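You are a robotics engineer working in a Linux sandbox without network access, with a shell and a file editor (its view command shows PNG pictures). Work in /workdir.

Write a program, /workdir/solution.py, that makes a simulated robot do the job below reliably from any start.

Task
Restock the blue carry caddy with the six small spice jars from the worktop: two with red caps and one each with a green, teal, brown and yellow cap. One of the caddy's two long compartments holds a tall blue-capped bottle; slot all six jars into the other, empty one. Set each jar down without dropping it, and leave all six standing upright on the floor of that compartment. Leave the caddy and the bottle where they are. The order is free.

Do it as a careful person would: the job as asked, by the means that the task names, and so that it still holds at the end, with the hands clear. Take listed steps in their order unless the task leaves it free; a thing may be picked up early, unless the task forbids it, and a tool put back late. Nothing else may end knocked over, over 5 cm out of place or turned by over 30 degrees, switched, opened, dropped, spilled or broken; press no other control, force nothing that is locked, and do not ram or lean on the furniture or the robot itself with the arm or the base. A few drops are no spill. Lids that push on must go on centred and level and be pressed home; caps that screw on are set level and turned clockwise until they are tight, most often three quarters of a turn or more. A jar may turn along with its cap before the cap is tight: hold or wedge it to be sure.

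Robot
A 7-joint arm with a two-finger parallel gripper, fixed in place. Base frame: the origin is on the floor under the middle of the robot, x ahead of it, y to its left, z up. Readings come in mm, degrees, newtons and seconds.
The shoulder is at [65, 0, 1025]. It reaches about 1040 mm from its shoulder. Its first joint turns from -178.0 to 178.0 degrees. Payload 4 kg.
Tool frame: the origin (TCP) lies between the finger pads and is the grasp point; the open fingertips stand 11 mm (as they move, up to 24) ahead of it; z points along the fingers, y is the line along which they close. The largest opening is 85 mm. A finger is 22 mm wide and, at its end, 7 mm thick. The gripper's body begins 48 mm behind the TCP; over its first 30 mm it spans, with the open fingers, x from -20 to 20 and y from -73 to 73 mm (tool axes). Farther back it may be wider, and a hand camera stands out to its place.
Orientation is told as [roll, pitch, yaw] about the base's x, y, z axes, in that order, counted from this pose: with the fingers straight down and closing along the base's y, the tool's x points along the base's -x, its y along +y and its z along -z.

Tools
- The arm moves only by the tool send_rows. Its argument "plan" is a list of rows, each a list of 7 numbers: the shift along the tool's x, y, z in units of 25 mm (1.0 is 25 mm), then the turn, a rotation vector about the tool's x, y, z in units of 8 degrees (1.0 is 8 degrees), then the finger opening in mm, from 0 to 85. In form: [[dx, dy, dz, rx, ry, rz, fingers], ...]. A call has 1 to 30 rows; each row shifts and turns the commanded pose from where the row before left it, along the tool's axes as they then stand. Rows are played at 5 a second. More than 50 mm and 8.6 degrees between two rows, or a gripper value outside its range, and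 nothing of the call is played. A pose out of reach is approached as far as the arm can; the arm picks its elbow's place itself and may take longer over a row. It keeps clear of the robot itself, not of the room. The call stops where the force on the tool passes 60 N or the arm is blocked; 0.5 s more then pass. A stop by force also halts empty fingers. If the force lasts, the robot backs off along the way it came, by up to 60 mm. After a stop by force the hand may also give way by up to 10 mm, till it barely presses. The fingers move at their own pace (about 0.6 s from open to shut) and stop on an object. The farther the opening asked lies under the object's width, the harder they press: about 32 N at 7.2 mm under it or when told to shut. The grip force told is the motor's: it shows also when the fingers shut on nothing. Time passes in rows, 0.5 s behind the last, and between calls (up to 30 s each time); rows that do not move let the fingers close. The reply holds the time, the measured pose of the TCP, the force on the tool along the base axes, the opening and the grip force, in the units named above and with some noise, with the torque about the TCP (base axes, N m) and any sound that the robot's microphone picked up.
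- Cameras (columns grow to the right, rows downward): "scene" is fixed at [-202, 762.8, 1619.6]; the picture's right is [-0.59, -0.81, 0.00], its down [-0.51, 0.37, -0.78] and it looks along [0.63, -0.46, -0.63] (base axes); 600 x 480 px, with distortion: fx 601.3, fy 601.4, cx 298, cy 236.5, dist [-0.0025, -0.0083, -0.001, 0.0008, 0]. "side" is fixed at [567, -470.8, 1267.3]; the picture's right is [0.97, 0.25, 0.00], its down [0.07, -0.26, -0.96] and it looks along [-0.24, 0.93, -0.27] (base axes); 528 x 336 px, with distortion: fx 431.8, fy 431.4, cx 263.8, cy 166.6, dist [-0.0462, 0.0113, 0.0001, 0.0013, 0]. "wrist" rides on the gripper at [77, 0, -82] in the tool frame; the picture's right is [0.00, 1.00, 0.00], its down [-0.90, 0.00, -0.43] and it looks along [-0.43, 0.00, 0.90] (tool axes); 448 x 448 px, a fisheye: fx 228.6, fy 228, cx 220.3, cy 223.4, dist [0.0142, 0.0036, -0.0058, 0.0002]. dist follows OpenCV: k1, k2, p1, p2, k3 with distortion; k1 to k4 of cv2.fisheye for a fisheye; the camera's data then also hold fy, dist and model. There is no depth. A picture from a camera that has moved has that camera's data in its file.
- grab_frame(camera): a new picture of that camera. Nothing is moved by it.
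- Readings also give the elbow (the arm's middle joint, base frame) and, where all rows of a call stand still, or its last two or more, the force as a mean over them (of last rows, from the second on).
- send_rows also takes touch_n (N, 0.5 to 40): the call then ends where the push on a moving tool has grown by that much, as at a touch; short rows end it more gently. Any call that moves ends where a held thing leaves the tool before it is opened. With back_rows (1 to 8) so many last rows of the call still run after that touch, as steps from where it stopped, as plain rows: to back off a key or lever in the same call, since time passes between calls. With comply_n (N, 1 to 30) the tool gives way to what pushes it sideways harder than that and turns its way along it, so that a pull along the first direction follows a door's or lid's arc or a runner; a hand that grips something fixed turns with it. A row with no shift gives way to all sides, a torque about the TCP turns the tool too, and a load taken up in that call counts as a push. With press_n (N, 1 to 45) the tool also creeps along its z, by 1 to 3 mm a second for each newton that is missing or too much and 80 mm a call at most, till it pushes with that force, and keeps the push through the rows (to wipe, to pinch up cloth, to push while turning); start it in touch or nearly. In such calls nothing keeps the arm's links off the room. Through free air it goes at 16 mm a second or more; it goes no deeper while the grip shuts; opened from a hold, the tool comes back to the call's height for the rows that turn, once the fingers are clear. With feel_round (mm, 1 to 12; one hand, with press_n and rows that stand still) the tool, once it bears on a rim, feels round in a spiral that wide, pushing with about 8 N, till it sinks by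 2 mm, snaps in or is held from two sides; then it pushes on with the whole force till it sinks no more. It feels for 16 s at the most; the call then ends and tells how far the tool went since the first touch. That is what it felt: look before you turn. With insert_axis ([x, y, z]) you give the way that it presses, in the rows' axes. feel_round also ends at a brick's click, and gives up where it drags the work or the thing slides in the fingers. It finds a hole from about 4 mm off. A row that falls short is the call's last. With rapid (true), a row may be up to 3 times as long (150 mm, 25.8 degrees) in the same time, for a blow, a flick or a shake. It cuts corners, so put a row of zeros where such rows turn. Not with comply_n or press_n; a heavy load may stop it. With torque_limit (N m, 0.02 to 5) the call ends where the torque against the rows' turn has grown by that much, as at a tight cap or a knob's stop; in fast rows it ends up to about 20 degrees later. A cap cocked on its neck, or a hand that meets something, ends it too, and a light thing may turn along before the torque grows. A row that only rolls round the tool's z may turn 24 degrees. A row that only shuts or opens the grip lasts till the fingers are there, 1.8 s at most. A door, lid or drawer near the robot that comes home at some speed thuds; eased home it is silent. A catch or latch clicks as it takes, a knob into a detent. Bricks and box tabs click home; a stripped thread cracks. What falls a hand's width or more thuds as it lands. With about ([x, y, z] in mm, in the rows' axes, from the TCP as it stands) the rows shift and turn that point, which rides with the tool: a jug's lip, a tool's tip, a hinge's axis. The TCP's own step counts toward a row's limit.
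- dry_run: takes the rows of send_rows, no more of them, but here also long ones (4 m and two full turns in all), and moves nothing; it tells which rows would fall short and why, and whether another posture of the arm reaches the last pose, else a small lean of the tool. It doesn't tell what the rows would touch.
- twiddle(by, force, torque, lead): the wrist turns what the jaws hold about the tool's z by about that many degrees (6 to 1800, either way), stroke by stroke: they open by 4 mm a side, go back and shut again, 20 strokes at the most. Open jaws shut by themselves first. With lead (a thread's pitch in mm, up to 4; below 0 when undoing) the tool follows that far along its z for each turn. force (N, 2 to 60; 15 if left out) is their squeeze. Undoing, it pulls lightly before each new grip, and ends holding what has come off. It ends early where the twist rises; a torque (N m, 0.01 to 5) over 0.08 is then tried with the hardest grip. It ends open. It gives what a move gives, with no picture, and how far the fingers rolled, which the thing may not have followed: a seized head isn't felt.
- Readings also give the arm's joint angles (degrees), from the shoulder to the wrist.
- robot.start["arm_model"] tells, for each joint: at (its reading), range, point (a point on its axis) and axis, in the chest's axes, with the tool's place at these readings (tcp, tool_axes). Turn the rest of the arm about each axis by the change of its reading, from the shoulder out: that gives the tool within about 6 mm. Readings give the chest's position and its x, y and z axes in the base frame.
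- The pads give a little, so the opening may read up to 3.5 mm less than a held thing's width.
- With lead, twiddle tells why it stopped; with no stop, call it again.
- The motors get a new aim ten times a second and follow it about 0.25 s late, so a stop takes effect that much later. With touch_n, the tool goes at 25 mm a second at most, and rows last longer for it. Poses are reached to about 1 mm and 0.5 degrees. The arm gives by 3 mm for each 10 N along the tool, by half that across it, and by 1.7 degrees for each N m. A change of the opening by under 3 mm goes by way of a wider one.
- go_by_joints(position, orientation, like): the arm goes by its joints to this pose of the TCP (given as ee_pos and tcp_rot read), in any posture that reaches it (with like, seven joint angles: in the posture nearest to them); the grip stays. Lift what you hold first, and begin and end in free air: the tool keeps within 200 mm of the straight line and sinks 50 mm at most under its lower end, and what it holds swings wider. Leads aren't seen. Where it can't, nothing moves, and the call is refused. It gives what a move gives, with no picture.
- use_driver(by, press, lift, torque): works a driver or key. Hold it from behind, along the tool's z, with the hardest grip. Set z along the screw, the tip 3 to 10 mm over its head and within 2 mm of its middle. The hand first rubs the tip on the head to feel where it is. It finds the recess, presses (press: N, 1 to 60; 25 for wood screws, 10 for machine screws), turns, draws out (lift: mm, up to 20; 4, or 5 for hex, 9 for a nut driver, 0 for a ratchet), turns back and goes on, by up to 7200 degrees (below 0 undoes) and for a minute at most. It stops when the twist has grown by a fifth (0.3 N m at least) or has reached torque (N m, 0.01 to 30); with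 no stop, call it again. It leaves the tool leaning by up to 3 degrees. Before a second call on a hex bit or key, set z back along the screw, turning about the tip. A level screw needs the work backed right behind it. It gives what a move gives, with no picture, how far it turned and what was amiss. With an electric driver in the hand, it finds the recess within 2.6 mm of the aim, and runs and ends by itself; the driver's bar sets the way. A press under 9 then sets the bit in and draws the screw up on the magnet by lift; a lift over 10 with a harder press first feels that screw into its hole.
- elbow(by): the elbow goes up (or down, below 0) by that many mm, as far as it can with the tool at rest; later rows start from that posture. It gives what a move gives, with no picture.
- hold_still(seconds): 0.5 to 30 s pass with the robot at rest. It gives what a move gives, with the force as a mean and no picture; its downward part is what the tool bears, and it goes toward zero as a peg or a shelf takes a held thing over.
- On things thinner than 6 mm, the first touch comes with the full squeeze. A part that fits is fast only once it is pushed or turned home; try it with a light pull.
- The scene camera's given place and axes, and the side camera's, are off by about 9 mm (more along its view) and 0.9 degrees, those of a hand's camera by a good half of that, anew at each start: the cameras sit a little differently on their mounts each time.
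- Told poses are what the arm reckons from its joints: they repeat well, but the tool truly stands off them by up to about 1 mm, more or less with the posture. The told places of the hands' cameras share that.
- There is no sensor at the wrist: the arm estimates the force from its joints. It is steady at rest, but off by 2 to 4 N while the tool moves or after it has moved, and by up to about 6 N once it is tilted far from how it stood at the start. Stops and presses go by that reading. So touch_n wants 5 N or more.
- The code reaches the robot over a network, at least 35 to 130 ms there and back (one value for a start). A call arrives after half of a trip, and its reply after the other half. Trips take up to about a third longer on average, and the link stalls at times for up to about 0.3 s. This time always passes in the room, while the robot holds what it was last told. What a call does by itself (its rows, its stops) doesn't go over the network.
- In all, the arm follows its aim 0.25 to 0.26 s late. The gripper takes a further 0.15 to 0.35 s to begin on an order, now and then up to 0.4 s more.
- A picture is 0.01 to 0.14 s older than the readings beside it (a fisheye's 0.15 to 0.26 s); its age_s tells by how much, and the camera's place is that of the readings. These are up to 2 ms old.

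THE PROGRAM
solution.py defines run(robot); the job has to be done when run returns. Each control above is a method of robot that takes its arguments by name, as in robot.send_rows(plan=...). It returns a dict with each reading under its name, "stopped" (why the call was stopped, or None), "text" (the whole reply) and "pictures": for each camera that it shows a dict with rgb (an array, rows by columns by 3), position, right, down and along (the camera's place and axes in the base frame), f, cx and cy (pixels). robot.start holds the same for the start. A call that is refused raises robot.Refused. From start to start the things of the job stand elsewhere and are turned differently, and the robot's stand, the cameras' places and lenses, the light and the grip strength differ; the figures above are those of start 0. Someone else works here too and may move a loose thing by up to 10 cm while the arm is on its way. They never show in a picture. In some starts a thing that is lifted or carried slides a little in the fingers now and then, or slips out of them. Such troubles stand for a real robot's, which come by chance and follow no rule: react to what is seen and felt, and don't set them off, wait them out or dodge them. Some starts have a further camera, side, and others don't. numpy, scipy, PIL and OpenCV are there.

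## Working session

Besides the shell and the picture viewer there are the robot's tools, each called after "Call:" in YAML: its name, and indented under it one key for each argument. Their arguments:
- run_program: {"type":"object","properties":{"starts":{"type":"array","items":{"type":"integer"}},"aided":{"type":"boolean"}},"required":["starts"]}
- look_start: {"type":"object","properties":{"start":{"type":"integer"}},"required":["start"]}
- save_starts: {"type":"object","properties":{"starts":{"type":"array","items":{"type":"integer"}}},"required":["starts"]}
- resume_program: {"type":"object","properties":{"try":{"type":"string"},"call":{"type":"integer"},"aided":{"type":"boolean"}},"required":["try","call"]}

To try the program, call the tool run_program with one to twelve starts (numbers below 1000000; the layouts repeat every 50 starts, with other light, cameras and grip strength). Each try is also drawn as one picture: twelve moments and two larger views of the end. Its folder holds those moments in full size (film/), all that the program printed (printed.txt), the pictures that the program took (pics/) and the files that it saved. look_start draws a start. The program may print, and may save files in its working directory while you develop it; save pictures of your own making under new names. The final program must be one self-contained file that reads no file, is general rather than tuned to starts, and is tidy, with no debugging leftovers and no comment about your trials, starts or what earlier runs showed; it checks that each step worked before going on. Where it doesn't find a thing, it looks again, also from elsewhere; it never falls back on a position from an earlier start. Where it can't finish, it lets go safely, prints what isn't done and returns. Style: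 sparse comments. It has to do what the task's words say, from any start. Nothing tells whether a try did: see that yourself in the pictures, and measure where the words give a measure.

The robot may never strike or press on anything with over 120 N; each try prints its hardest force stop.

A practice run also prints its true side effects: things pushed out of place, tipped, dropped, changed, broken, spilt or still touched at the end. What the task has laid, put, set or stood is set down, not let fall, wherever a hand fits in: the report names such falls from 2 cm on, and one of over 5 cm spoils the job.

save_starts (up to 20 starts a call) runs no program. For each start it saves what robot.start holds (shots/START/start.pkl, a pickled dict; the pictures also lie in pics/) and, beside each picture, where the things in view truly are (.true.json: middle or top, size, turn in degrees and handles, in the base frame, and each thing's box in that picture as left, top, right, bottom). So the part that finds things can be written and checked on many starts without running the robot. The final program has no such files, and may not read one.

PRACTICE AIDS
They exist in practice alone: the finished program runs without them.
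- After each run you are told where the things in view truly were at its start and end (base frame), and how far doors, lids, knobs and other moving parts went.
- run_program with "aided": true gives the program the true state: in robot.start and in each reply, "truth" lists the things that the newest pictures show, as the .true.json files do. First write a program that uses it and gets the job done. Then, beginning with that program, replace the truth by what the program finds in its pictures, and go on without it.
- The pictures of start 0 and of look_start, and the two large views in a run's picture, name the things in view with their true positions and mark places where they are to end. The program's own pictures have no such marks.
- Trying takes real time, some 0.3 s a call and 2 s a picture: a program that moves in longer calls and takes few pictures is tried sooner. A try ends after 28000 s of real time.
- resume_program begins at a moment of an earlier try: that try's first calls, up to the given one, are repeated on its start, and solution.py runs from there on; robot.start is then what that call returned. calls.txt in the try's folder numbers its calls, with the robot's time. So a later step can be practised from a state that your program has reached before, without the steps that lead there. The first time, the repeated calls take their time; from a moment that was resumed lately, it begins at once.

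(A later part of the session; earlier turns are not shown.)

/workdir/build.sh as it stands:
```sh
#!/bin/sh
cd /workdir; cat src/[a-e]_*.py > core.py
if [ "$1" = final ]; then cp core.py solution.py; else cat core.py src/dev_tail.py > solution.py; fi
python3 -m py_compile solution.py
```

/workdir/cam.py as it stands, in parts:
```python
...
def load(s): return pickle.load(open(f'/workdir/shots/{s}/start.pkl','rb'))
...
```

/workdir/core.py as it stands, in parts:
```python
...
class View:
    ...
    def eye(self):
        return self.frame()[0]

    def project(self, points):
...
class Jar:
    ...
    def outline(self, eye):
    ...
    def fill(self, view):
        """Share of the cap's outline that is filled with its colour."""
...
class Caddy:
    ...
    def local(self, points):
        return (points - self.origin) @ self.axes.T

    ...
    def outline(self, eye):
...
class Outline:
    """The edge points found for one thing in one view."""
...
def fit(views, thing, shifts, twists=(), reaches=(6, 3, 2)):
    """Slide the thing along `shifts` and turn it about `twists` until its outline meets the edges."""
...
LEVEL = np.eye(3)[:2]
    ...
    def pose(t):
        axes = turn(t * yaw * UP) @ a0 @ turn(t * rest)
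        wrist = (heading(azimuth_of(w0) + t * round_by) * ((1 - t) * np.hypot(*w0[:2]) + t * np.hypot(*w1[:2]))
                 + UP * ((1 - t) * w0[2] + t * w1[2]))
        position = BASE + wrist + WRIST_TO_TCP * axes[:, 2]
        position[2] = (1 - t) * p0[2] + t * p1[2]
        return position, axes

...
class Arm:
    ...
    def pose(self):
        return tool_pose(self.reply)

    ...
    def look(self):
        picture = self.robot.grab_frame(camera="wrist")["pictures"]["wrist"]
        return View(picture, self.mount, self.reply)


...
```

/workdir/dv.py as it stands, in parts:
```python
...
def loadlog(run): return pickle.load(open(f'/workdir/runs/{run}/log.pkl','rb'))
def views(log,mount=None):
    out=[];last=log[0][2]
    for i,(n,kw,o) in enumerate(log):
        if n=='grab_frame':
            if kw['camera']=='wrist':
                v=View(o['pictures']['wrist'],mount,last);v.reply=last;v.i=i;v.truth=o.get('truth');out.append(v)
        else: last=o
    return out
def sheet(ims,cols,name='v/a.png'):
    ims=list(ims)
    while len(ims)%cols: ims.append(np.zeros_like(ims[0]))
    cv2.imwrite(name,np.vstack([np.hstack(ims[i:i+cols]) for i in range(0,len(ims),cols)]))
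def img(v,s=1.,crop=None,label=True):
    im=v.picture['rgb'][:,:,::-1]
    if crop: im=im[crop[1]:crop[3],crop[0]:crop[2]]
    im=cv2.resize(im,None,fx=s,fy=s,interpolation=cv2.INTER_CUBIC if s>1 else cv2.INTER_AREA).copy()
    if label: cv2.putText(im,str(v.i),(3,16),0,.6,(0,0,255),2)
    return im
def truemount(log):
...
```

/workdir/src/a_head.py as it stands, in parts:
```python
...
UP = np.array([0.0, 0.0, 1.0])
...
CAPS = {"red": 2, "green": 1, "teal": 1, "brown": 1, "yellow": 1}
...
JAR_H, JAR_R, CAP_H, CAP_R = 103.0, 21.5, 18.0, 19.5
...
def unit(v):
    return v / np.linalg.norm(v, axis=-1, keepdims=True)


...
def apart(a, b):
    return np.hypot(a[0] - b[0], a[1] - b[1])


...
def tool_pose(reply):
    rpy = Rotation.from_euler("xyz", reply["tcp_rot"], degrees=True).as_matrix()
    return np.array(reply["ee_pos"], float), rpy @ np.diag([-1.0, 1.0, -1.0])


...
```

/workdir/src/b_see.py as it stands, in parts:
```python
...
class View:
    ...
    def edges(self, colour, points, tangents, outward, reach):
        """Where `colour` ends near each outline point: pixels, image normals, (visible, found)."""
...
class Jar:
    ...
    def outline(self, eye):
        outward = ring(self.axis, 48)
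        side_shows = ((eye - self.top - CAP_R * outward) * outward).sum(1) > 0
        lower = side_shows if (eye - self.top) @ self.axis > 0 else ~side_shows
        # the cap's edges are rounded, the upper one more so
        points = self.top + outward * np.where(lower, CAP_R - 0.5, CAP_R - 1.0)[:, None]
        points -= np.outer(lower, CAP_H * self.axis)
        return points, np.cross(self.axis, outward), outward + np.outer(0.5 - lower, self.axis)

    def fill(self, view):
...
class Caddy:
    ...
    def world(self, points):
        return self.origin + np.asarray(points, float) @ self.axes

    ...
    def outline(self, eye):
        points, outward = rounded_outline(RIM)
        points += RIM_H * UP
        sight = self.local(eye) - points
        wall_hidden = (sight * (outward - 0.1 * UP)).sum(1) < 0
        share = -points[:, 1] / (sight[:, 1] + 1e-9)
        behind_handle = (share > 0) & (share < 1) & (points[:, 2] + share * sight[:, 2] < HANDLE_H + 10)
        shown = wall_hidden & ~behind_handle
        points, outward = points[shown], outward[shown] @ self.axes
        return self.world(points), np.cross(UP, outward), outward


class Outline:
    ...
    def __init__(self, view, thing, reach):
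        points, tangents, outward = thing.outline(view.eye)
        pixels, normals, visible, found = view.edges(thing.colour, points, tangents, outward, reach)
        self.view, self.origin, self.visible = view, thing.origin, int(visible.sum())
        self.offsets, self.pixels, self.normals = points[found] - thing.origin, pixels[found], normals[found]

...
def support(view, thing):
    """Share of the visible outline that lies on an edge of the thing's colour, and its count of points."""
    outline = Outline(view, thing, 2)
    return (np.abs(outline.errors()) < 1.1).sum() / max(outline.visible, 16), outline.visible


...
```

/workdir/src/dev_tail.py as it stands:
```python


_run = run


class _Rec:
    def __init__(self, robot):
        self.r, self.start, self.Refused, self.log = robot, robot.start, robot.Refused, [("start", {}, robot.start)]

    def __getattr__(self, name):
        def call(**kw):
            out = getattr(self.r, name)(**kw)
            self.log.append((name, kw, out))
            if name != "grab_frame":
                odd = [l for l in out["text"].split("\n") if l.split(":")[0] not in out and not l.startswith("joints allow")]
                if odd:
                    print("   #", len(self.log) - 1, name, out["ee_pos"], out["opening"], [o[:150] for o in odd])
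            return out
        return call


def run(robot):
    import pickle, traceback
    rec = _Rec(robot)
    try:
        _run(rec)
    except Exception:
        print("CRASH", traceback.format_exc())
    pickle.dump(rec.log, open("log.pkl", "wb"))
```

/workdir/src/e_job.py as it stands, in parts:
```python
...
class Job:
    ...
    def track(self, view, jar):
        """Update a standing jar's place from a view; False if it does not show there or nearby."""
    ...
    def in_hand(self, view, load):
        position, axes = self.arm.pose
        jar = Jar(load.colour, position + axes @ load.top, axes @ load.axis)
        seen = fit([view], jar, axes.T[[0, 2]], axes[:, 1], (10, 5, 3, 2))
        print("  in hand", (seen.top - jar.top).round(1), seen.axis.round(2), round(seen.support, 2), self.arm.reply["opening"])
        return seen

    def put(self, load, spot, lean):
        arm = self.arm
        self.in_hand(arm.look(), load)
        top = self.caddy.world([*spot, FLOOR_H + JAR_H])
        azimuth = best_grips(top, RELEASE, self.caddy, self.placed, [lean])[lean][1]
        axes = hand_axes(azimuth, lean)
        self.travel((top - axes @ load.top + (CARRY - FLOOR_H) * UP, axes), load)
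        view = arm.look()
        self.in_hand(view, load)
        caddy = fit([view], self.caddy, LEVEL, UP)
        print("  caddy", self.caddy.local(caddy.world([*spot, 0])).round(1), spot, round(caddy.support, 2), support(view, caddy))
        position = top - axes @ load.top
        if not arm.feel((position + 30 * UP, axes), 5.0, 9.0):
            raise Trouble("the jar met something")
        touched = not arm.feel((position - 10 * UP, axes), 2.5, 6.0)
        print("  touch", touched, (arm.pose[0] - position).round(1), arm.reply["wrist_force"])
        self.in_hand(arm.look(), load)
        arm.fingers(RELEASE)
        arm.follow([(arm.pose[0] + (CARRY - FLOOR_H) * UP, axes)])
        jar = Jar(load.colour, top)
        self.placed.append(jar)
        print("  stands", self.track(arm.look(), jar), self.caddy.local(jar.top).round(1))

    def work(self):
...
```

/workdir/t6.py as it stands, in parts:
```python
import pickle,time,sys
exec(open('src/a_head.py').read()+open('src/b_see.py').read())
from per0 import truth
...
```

```bash
cd /workdir && cat runs/007_start1/printed.txt | tail -30; cat > t10.py <<'E'
from dv import *
import sys
ims=[]
for run in ('007_start1','007_start5'):
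    log=loadlog(run)
    m,js,c=truemount(log)
    print(m.round(2))
    V=views(log,m)
    v=V[-2]
    T=[x for x in v.truth if 'centre' in x]
    for x in v.truth: print(x)
    for j in js:
        if j.colour=='red':
            f=fit([v],j,LEVEL)
            fr=fit([v],f,np.eye(3),reaches=(3,))
            print(j.top.round(1),f.top.round(1),f.support,f.fill(v),(fr.top-f.top).round(1),np.linalg.norm(v.eye-f.top))
            if f.support>0.2:
                px=v.project(f.top).astype(int)
                cr=(px[0]-40,px[1]-40,px[0]+40,px[1]+40)
                im=img(v,5.6,cr)
                o=Outline(v,f,2)
                for p in o.pixels: cv2.circle(im,tuple(((p-cr[:2]+.5)*5.6).astype(int)),1,(0,255,0),-1)
                for p in v.project(f.outline(v.eye)[0]): cv2.circle(im,tuple(((p-cr[:2]+.5)*5.6).astype(int)),1,(255,0,0),-1)
                ims+= [img(v),im]
sheet(ims,2)
E
python3 t10.py
```

```text
  caddy [59.2 54.5  0. ] (60, 54) 0.74 (np.float64(0.7411764705882353), 85)
  touch True [-0.4  0.3  0.1] [-0.1, -1.2, 0.4]
  in hand [ 0.9 -0.   8.5] [ 0.27 -0.    0.96] 0.48 38.9
  stands True [ 59.8  54.7 107. ]
yellow [ 211.5  509.9 1012. ] (-1, 38) 35
  in hand [-0.9  2.4  6.2] [-0.11  0.3   0.95] 0.17 38.9
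  in hand [-0.2  0.4  5.7] [ 0.06 -0.15  0.99] 0.31 38.9
  in hand [ 3.2 -2.3 12.9] [ 0.11 -0.09  0.99] 0.38 38.9
  caddy [-0.7 37.5  0. ] (-1, 38) 0.73 (np.float64(0.7349397590361446), 83)
  touch True [0.9 0.3 0.1] [-1.6, -2.3, 1.4]
  in hand [ 1.9 -1.3  6.9] [ 0.27 -0.2   0.94] 0.12 38.9
  stands True [  0.5  37.1 107. ]
teal [ 250.1  431.6 1012. ] (-88, 38) 35
  in hand [-0.3 -0.   0.4] [-0.08 -0.01  1.  ] 0.62 38.9
  in hand [ 0.4  0.  -1.7] [0.14 0.01 0.99] 0.86 38.9
  in hand [ 0.9 -0.9  4.4] [ 0.11 -0.11  0.99] 0.48 38.9
  caddy [-88.5  38.1   0. ] (-88, 38) 0.85 (np.float64(0.8470588235294118), 85)
  touch True [-0.6  0.7  0.4] [-0.7, -3.9, 0.8]
  in hand [ 0.8 -0.9 10.6] [-0.12  0.13  0.98] 0.38 38.9
  stands True [-88.3  39.9 107. ]
brown [ 411.   306.3 1012. ] (-51, 77) 20
  in hand [ 5.9 -1.2  7.2] [ 0.19 -0.04  0.98] 0.72 38.9
  in hand [ 4.5 -0.9  5.4] [ 0.12 -0.02  0.99] 0.78 38.9
  in hand [-4.9  7.2 -7. ] [-0.18  0.26  0.95] 0.62 38.9
  caddy [-52.5  76.4   0. ] (-51, 77) 0.66 (np.float64(0.6559139784946236), 93)
  touch True [0.8 0.  0.1] [-0.8, -2.0, 1.0]
  in hand [ 3.6 -5.4  8.6] [ 0.07 -0.12  0.99] 0.96 38.9
  stands True [-50.3  75.2 107. ]
red [ 421.7  208.6 1012. ] (-126, 76) 5
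not done: the red jar is not in sight
[-1.26 -2.39  4.58  0.46  0.39 -0.34]
{'name': 'spice jar', 'centre': [421.0, 208.0, 960.0], 'size': [43.0, 43.0, 100.0], 'yaw': -54.0, 'tilt': 0, 'foot_top_z': [910.0, 1010.0]}
{'name': 'caddy', 'top': [644.0, 204.0, 914.0], 'size': [316.0, 99.0], 'yaw': 45.0}
{'name': 'spice jar', 'centre': [738.0, 284.0, 964.0], 'size': [43.0, 43.0, 100.0], 'yaw': -92.0, 'tilt': 0, 'foot_top_z': [914.0, 1014.0]}
{'name': 'spice jar', 'centre': [596.0, 129.0, 964.0], 'size': [43.0, 43.0, 100.0], 'yaw': -89.0, 'tilt': 0, 'foot_top_z': [914.0, 1014.0]}
{'name': 'spice jar', 'centre': [598.0, 181.0, 964.0], 'size': [43.0, 43.0, 100.0], 'yaw': 60.0, 'tilt': 0, 'foot_top_z': [914.0, 1014.0]}
{'name': 'spice jar', 'centre': [661.0, 190.0, 964.0], 'size': [43.0, 43.0, 100.0], 'yaw': 93.0, 'tilt': 0, 'foot_top_z': [914.0, 1014.0]}
{'name': 'spice jar', 'centre': [690.0, 244.0, 964.0], 'size': [43.0, 43.0, 100.0], 'yaw': 57.0, 'tilt': 0, 'foot_top_z': [914.0, 1014.0]}
{'name': 'lid', 'centre': [421.0, 208.0, 1004.0], 'size': [39.0, 39.0, 18.0], 'yaw': -54.0, 'tilt': 0, 'foot_top_z': [995.0, 1013.0]}
{'name': 'lid', 'centre': [598.0, 181.0, 1008.0], 'size': [39.0, 39.0, 18.0], 'yaw': 60.0, 'tilt': 0, 'foot_top_z': [999.0, 1017.0]}
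{'name': 'lid', 'centre': [596.0, 129.0, 1008.0], 'size': [39.0, 39.0, 18.0], 'yaw': -89.0, 'tilt': 0, 'foot_top_z': [999.0, 1017.0]}
{'name': 'lid', 'centre': [661.0, 190.0, 1008.0], 'size': [39.0, 39.0, 18.0], 'yaw': 93.0, 'tilt': 0, 'foot_top_z': [999.0, 1017.0]}
{'name': 'lid', 'centre': [690.0, 244.0, 1008.0], 'size': [39.0, 39.0, 18.0], 'yaw': 57.0, 'tilt': 0, 'foot_top_z': [999.0, 1017.0]}
{'name': 'lid', 'centre': [727.0, 122.0, 1141.0], 'size': [32.0, 32.0, 18.0], 'yaw': -45.0, 'tilt': 0, 'foot_top_z': [1132.0, 1150.0]}
{'name': 'carry caddy', 'centre': [686.0, 163.0, 1015.0], 'size': [360.0, 260.0, 210.0], 'yaw': 45.0, 'tilt': 0, 'foot_top_z': [910.0, 1120.0], 'handles': [[686.0, 163.0, 1108.0]]}
{'name': 'grind nut of the pepper mill', 'centre': [606.0, 394.0, 941.0], 'handles': [[605.0, 393.0, 941.0]], 'moves': 'turns', 'axis': [0.71, 0.71, 0.0], 'pivot': [608.0, 396.0, 941.0], 'now': 135.0, 'shut_open': [0.0, 270.0]}
{'name': 'vinegar bottle', 'centre': [727.0, 122.0, 1030.0], 'size': [66.0, 66.0, 233.0], 'yaw': -45.0, 'tilt': 0, 'foot_top_z': [914.0, 1147.0]}
[ 421.8  208.6 1012. ] [ 421.6  208.4 1012. ] 0.7083333333333334 1.0 [ -7.    2.9 -18.4] 238.87690796692698
[ 313.5  539.7 1012. ] [ 313.5  539.7 1012. ] 0.0 0.0 [0. 0. 0.] 457.3591236527017
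[ 5.55  4.62  2.19 -0.58 -0.11 -0.4 ]
{'name': 'spice jar', 'centre': [412.0, 273.0, 960.0], 'size': [43.0, 43.0, 100.0], 'yaw': 165.0, 'tilt': 0, 'foot_top_z': [910.0, 1010.0]}
{'name': 'spice jar', 'centre': [524.0, 253.0, 964.0], 'size': [43.0, 43.0, 100.0], 'yaw': -10.0, 'tilt': 0, 'foot_top_z': [914.0, 1014.0]}
{'name': 'spice jar', 'centre': [665.0, 354.0, 964.0], 'size': [43.0, 43.0, 100.0], 'yaw': 51.0, 'tilt': 0, 'foot_top_z': [914.0, 1014.0]}
{'name': 'spice jar', 'centre': [527.0, 197.0, 964.0], 'size': [43.0, 43.0, 100.0], 'yaw': -89.0, 'tilt': 0, 'foot_top_z': [914.0, 1014.0]}
{'name': 'spice jar', 'centre': [588.0, 260.0, 964.0], 'size': [43.0, 43.0, 100.0], 'yaw': 176.0, 'tilt': 0, 'foot_top_z': [914.0, 1014.0]}
{'name': 'spice jar', 'centre': [619.0, 314.0, 964.0], 'size': [43.0, 43.0, 100.0], 'yaw': 7.0, 'tilt': 0, 'foot_top_z': [914.0, 1014.0]}
{'name': 'lid', 'centre': [412.0, 273.0, 1004.0], 'size': [39.0, 39.0, 18.0], 'yaw': 165.0, 'tilt': 0, 'foot_top_z': [995.0, 1013.0]}
{'name': 'lid', 'centre': [524.0, 253.0, 1008.0], 'size': [39.0, 39.0, 18.0], 'yaw': -10.0, 'tilt': 0, 'foot_top_z': [999.0, 1017.0]}
{'name': 'lid', 'centre': [527.0, 197.0, 1008.0], 'size': [39.0, 39.0, 18.0], 'yaw': -89.0, 'tilt': 0, 'foot_top_z': [999.0, 1017.0]}
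{'name': 'lid', 'centre': [588.0, 260.0, 1008.0], 'size': [39.0, 39.0, 18.0], 'yaw': 176.0, 'tilt': 0, 'foot_top_z': [999.0, 1017.0]}
{'name': 'lid', 'centre': [619.0, 314.0, 1008.0], 'size': [39.0, 39.0, 18.0], 'yaw': 7.0, 'tilt': 0, 'foot_top_z': [999.0, 1017.0]}
{'name': 'lid', 'centre': [657.0, 192.0, 1141.0], 'size': [32.0, 32.0, 18.0], 'yaw': -45.0, 'tilt': 0, 'foot_top_z': [1132.0, 1150.0]}
{'name': 'carry caddy', 'centre': [615.0, 233.0, 1015.0], 'size': [360.0, 260.0, 210.0], 'yaw': 45.0, 'tilt': 0, 'foot_top_z': [910.0, 1120.0], 'handles': [[615.0, 233.0, 1108.0]]}
{'name': 'vinegar bottle', 'centre': [657.0, 192.0, 1030.0], 'size': [66.0, 66.0, 233.0], 'yaw': -45.0, 'tilt': 0, 'foot_top_z': [914.0, 1147.0]}
{'name': 'lid', 'centre': [665.0, 354.0, 1008.0], 'size': [39.0, 39.0, 18.0], 'yaw': 51.0, 'tilt': 0, 'foot_top_z': [999.0, 1017.0]}
{'name': 'grind nut of the pepper mill', 'centre': [535.0, 465.0, 941.0], 'handles': [[534.0, 463.0, 941.0]], 'moves': 'turns', 'axis': [0.71, 0.71, 0.0], 'pivot': [537.0, 467.0, 941.0], 'now': 135.0, 'shut_open': [0.0, 270.0]}
[ 182.3  562.5 1012.3] [ 182.3  562.5 1012.3] 0.0 0.0 [0. 0. 0.] 491.70052737213035
[ 411.2  273.2 1012.3] [ 411.2  273.  1012.3] 0.6875 1.0 [ -4.2   4.7 -16.4] 241.70886947489396
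```

View /workdir/v/a.png

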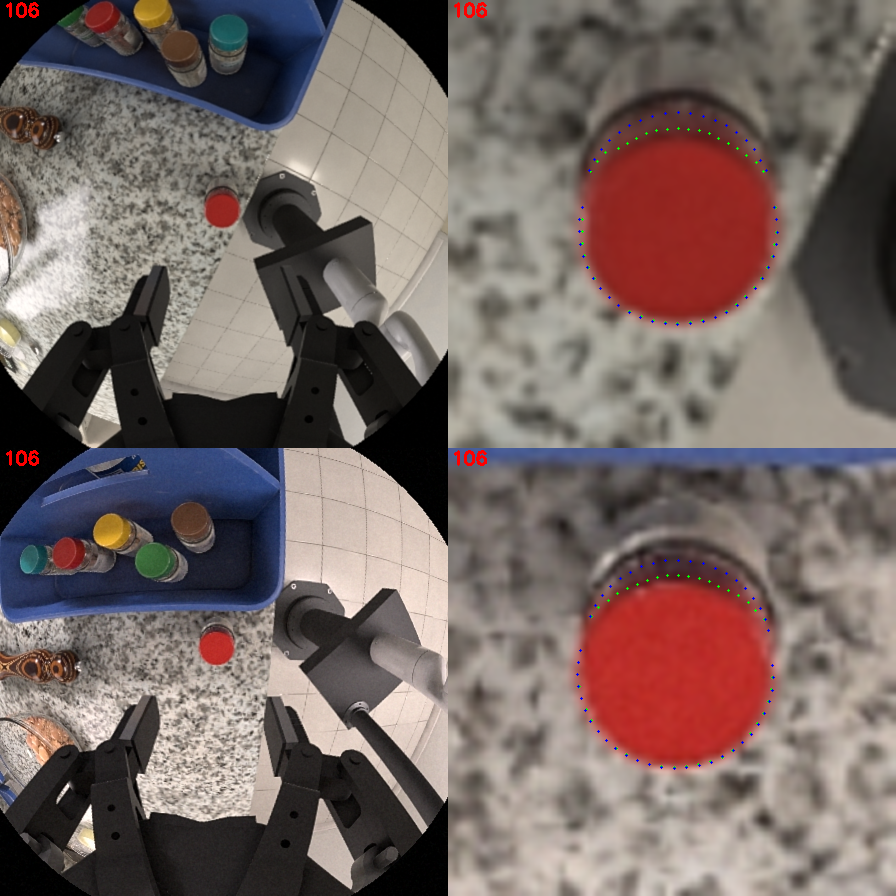

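```bash
cd /workdir && python3 - <<'E'
import re
s=open('src/b_see.py').read()
s=s.replace('''        points = self.top + outward * np.where(lower, CAP_R - 0.5, CAP_R - 1.0)[:, None]
        points -= np.outer(lower, CAP_H * self.axis)
        return points, np.cross(self.axis, outward), outward + np.outer(0.5 - lower, self.axis)
''','''        upper = self.top + outward * (CAP_R - 1.0)
        points = np.where(lower[:, None], self.top + outward * (CAP_R - 0.5) - CAP_H * self.axis, upper)
        # seen steeply, the cap's side may be so dark that its colour ends at the top face
        steep = unit(eye - self.top) @ self.axis > 0.8
        return points, upper if steep else points, np.cross(self.axis, outward), outward + np.outer(0.5 - lower, self.axis)
''')
s=s.replace('''        return self.world(points), np.cross(UP, outward), outward
''','''        return self.world(points), self.world(points), np.cross(UP, outward), outward
''')
s=s.replace('''        points, tangents, outward = thing.outline(view.eye)
        pixels, normals, visible, found = view.edges(thing.colour, points, tangents, outward, reach)
''','''        points, others, tangents, outward = thing.outline(view.eye)
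        pixels, normals, visible, found = view.edges(thing.colour, points, tangents, outward, reach)
        if (points != others).any():
            second = view.edges(thing.colour, others, tangents, outward, reach)[0]
            better = (np.linalg.norm(second - view.project(others), axis=1)
                      < np.linalg.norm(pixels - view.project(points), axis=1))[:, None]
            points, pixels = np.where(better, others, points), np.where(better, second, pixels)
''')
open('src/b_see.py','w').write(s)
E
./build.sh
cat > t11.py <<'E'
from dv import *
import sys,os
rows=[]
for run in ['006_start13']+[f'007_start{i}' for i in range(8)]:
    log=loadlog(run)
    f=f'v/m_{run}.pkl'
    if not os.path.exists(f): pickle.dump(truemount(log)[0],open(f,'wb'))
    m=pickle.load(open(f,'rb'))
    V=views(log,m)
    for v in V[6:]:
        if v.reply['opening']<42: continue
        for x in v.truth or []:
            if x['name']=='lid' and x['size'][0]==39:
                top=np.array([*x['centre'][:2],x['foot_top_z'][1]-1.])
                if np.linalg.norm(top-v.eye)>330: continue
                col=max(CAPS,key=lambda c:Jar(c,top).fill(v))
                j=Jar(col,top+[2,-2,0])
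                vis=support(v,j)[1]
                if vis<40: continue
                ft=fit([v],j,LEVEL)
                fr=fit([v],ft,np.eye(3),reaches=(3,))
                d=np.linalg.norm(v.eye-top)
                rows.append((run,v.i,col,top[2],d,unit(v.eye-top)[2],apart(ft.top,top),ft.support,ft.fill(v),(np.linalg.norm(fr.top-v.eye)-np.linalg.norm(ft.top-v.eye))/d,apart(tool_pose(v.reply)[0],top)))
pickle.dump(rows,open('v/rows.pkl','wb'))
print(len(rows))
for name,sel in (('target',[r for r in rows if r[10]<15]),('others',[r for r in rows if r[10]>=15])):
    A=np.array([r[3:] for r in sel])
    print(name,len(sel))
    for k,n in ((3,'err'),(4,'sup'),(5,'fill'),(6,'depth')): print(n,np.percentile(A[:,k],[0,1,5,25,50,75,95,99,100]).round(2))
    bad=[r for r in sel if r[7]<.6 or r[8]<.5 or abs(r[9])>.07 or r[6]>3]
    print(len(bad))
    for r in bad[:25]: print(r[:3],np.round(r[3:],2))
E
time python3 t11.py
```

```text
379
target 160
err [0.02 0.08 0.29 0.58 0.84 1.13 2.24 2.49 2.76]
sup [0.73 0.79 0.85 0.98 1.   1.   1.   1.   1.  ]
fill [0.83 0.91 0.97 1.   1.   1.   1.   1.   1.  ]
depth [-0.02 -0.02 -0.01 -0.01  0.    0.01  0.01  0.02  0.03]
0
others 219
err [0.01 0.11 0.24 0.69 1.1  1.43 2.41 3.63 5.15]
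sup [0.38 0.44 0.64 0.94 1.   1.   1.   1.   1.  ]
fill [0.25 0.49 0.84 0.98 1.   1.   1.   1.   1.  ]
depth [-0.02 -0.01 -0.01 -0.    0.01  0.01  0.03  0.05  0.1 ]
15
('006_start13', 50, 'red') [1.0120e+03 3.1967e+02 7.8000e-01 8.7000e-01 5.0000e-01 7.6000e-01
 5.0000e-02 1.6831e+02]
('006_start13', 68, 'red') [1.0120e+03 3.0256e+02 8.3000e-01 9.2000e-01 5.4000e-01 7.4000e-01
 2.0000e-02 1.4698e+02]
('007_start0', 54, 'green') [1.0120e+03 1.7635e+02 8.5000e-01 3.1100e+00 3.8000e-01 6.7000e-01
 3.0000e-02 7.4090e+01]
('007_start0', 70, 'red') [1.0160e+03 3.2917e+02 7.6000e-01 3.3600e+00 9.8000e-01 1.0000e+00
 0.0000e+00 2.2975e+02]
('007_start0', 72, 'red') [ 1.0160e+03  2.5926e+02  5.7000e-01  4.2100e+00  1.0000e+00  1.0000e+00
 -1.0000e-02  2.2816e+02]
('007_start0', 72, 'teal') [1.0160e+03 2.5941e+02 5.7000e-01 3.6900e+00 9.6000e-01 9.8000e-01
 1.0000e-02 2.3101e+02]
('007_start0', 72, 'red') [ 1.0160e+03  2.8967e+02  5.1000e-01  5.1500e+00  9.6000e-01  9.7000e-01
 -0.0000e+00  2.6793e+02]
('007_start3', 68, 'green') [1.0120e+03 2.9996e+02 8.3000e-01 1.2900e+00 6.2000e-01 8.5000e-01
 1.0000e-01 1.4789e+02]
('007_start3', 70, 'brown') [ 1.0120e+03  3.0719e+02  8.1000e-01  2.4100e+00  4.2000e-01  5.2000e-01
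 -1.0000e-02  1.5966e+02]
('007_start3', 72, 'red') [1.0120e+03 1.7956e+02 8.3000e-01 9.6000e-01 5.4000e-01 7.6000e-01
 2.0000e-02 8.0400e+01]
('007_start4', 78, 'green') [ 1.0120e+03  2.2827e+02  6.6000e-01  2.0000e-01  9.4000e-01  4.8000e-01
 -0.0000e+00  1.8303e+02]
('007_start4', 114, 'red') [ 1.0160e+03  2.6858e+02  4.7000e-01  4.8000e-01  4.4000e-01  2.5000e-01
 -1.0000e-02  1.7166e+02]
('007_start4', 128, 'brown') [1.0160e+03 2.6156e+02 8.7000e-01 3.3500e+00 5.8000e-01 8.5000e-01
 3.0000e-02 1.9030e+02]
('007_start5', 50, 'green') [ 1.0120e+03  3.1995e+02  7.8000e-01  8.6000e-01  4.8000e-01  5.1000e-01
 -1.0000e-02  1.6990e+02]
('007_start6', 36, 'teal') [ 1.0120e+03  2.1279e+02  6.8000e-01  5.5000e-01  5.4000e-01  4.2000e-01
 -2.0000e-02  1.1787e+02]
real	0m38.947s
user	0m44.085s
sys	0m0.356s
```

```bash
cd /workdir && cat > t12.py <<'E'
from dv import *
ims=[]
for run in ['007_start1','007_start4']:
    log=loadlog(run)
    m=pickle.load(open(f'v/m_{run}.pkl','rb'))
    V=[v for v in views(log,m) if v.reply['opening']<42]
    for v in V[0:4]+V[8:12]+V[16:20]:
        ims.append(img(v,2,(150,170,290,310)))
sheet(ims,4)
E
python3 t12.py
```

```text
(no output)
```

View /workdir/v/a.png

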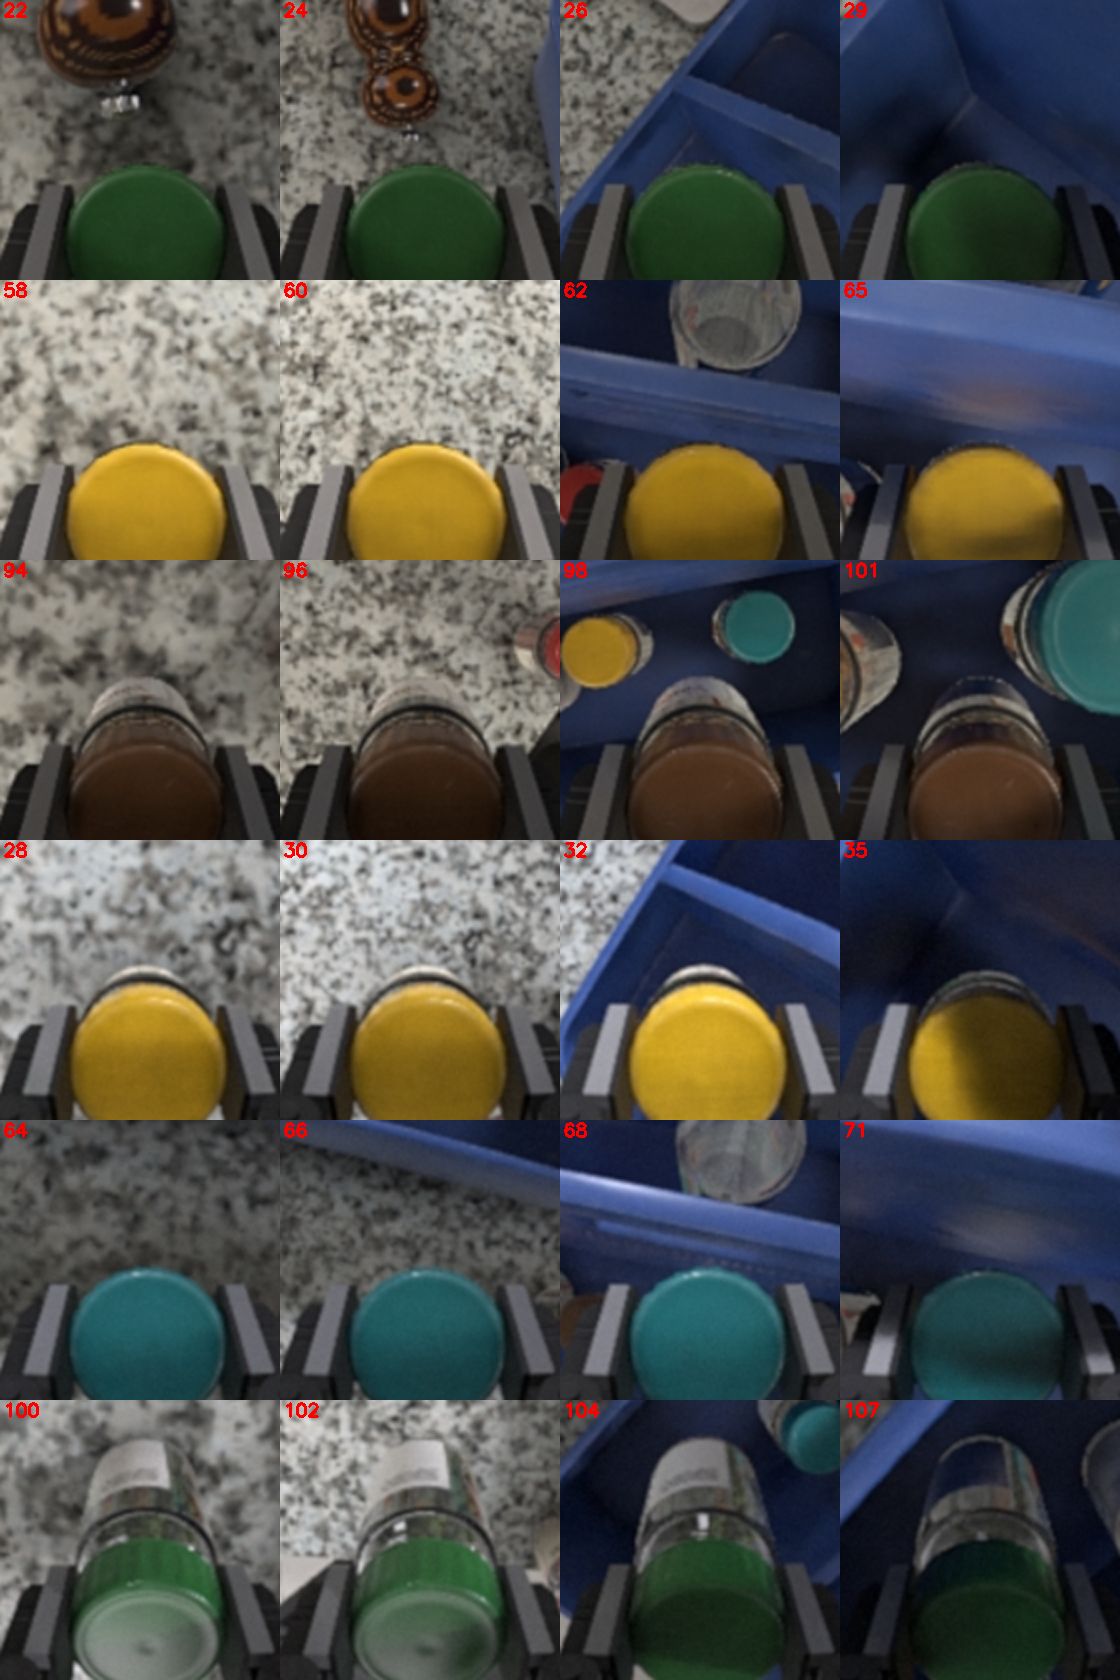

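```bash
cd /workdir && python3 - <<'E'
s=open('src/e_job.py').read()
s=s.replace('''        print("  in hand", (seen.top - jar.top).round(1), seen.axis.round(2), round(seen.support, 2), self.arm.reply["opening"])
''','')
s=s.replace('''        print("  caddy", self.caddy.local(caddy.world([*spot, 0])).round(1), spot, round(caddy.support, 2), support(view, caddy))
''','')
s=s.replace('''        print("  touch", touched, (arm.pose[0] - position).round(1), arm.reply["wrist_force"])
''','''        print("  touch", touched, (arm.pose[0] - position).round(1))
''')
s=s.replace('''        print("  stands", self.track(arm.look(), jar), self.caddy.local(jar.top).round(1))
''','''        if not self.track(arm.look(), jar):
            print("  not standing")
''')
open('src/e_job.py','w').write(s)
s=open('src/dev_tail.py').read()
s=s.replace('''                if odd:
                    print("   #", len(self.log) - 1, name, out["ee_pos"], out["opening"], [o[:150] for o in odd])
''','''                if odd:
                    with open("odd.txt", "a") as f:
                        print(len(self.log) - 1, name, out["ee_pos"], out["opening"], odd, file=f)
''')
open('src/dev_tail.py','w').write(s)
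E
./build.sh; grep -h '#' runs/007_start1/printed.txt | head -12
```

```text
(no output)
```

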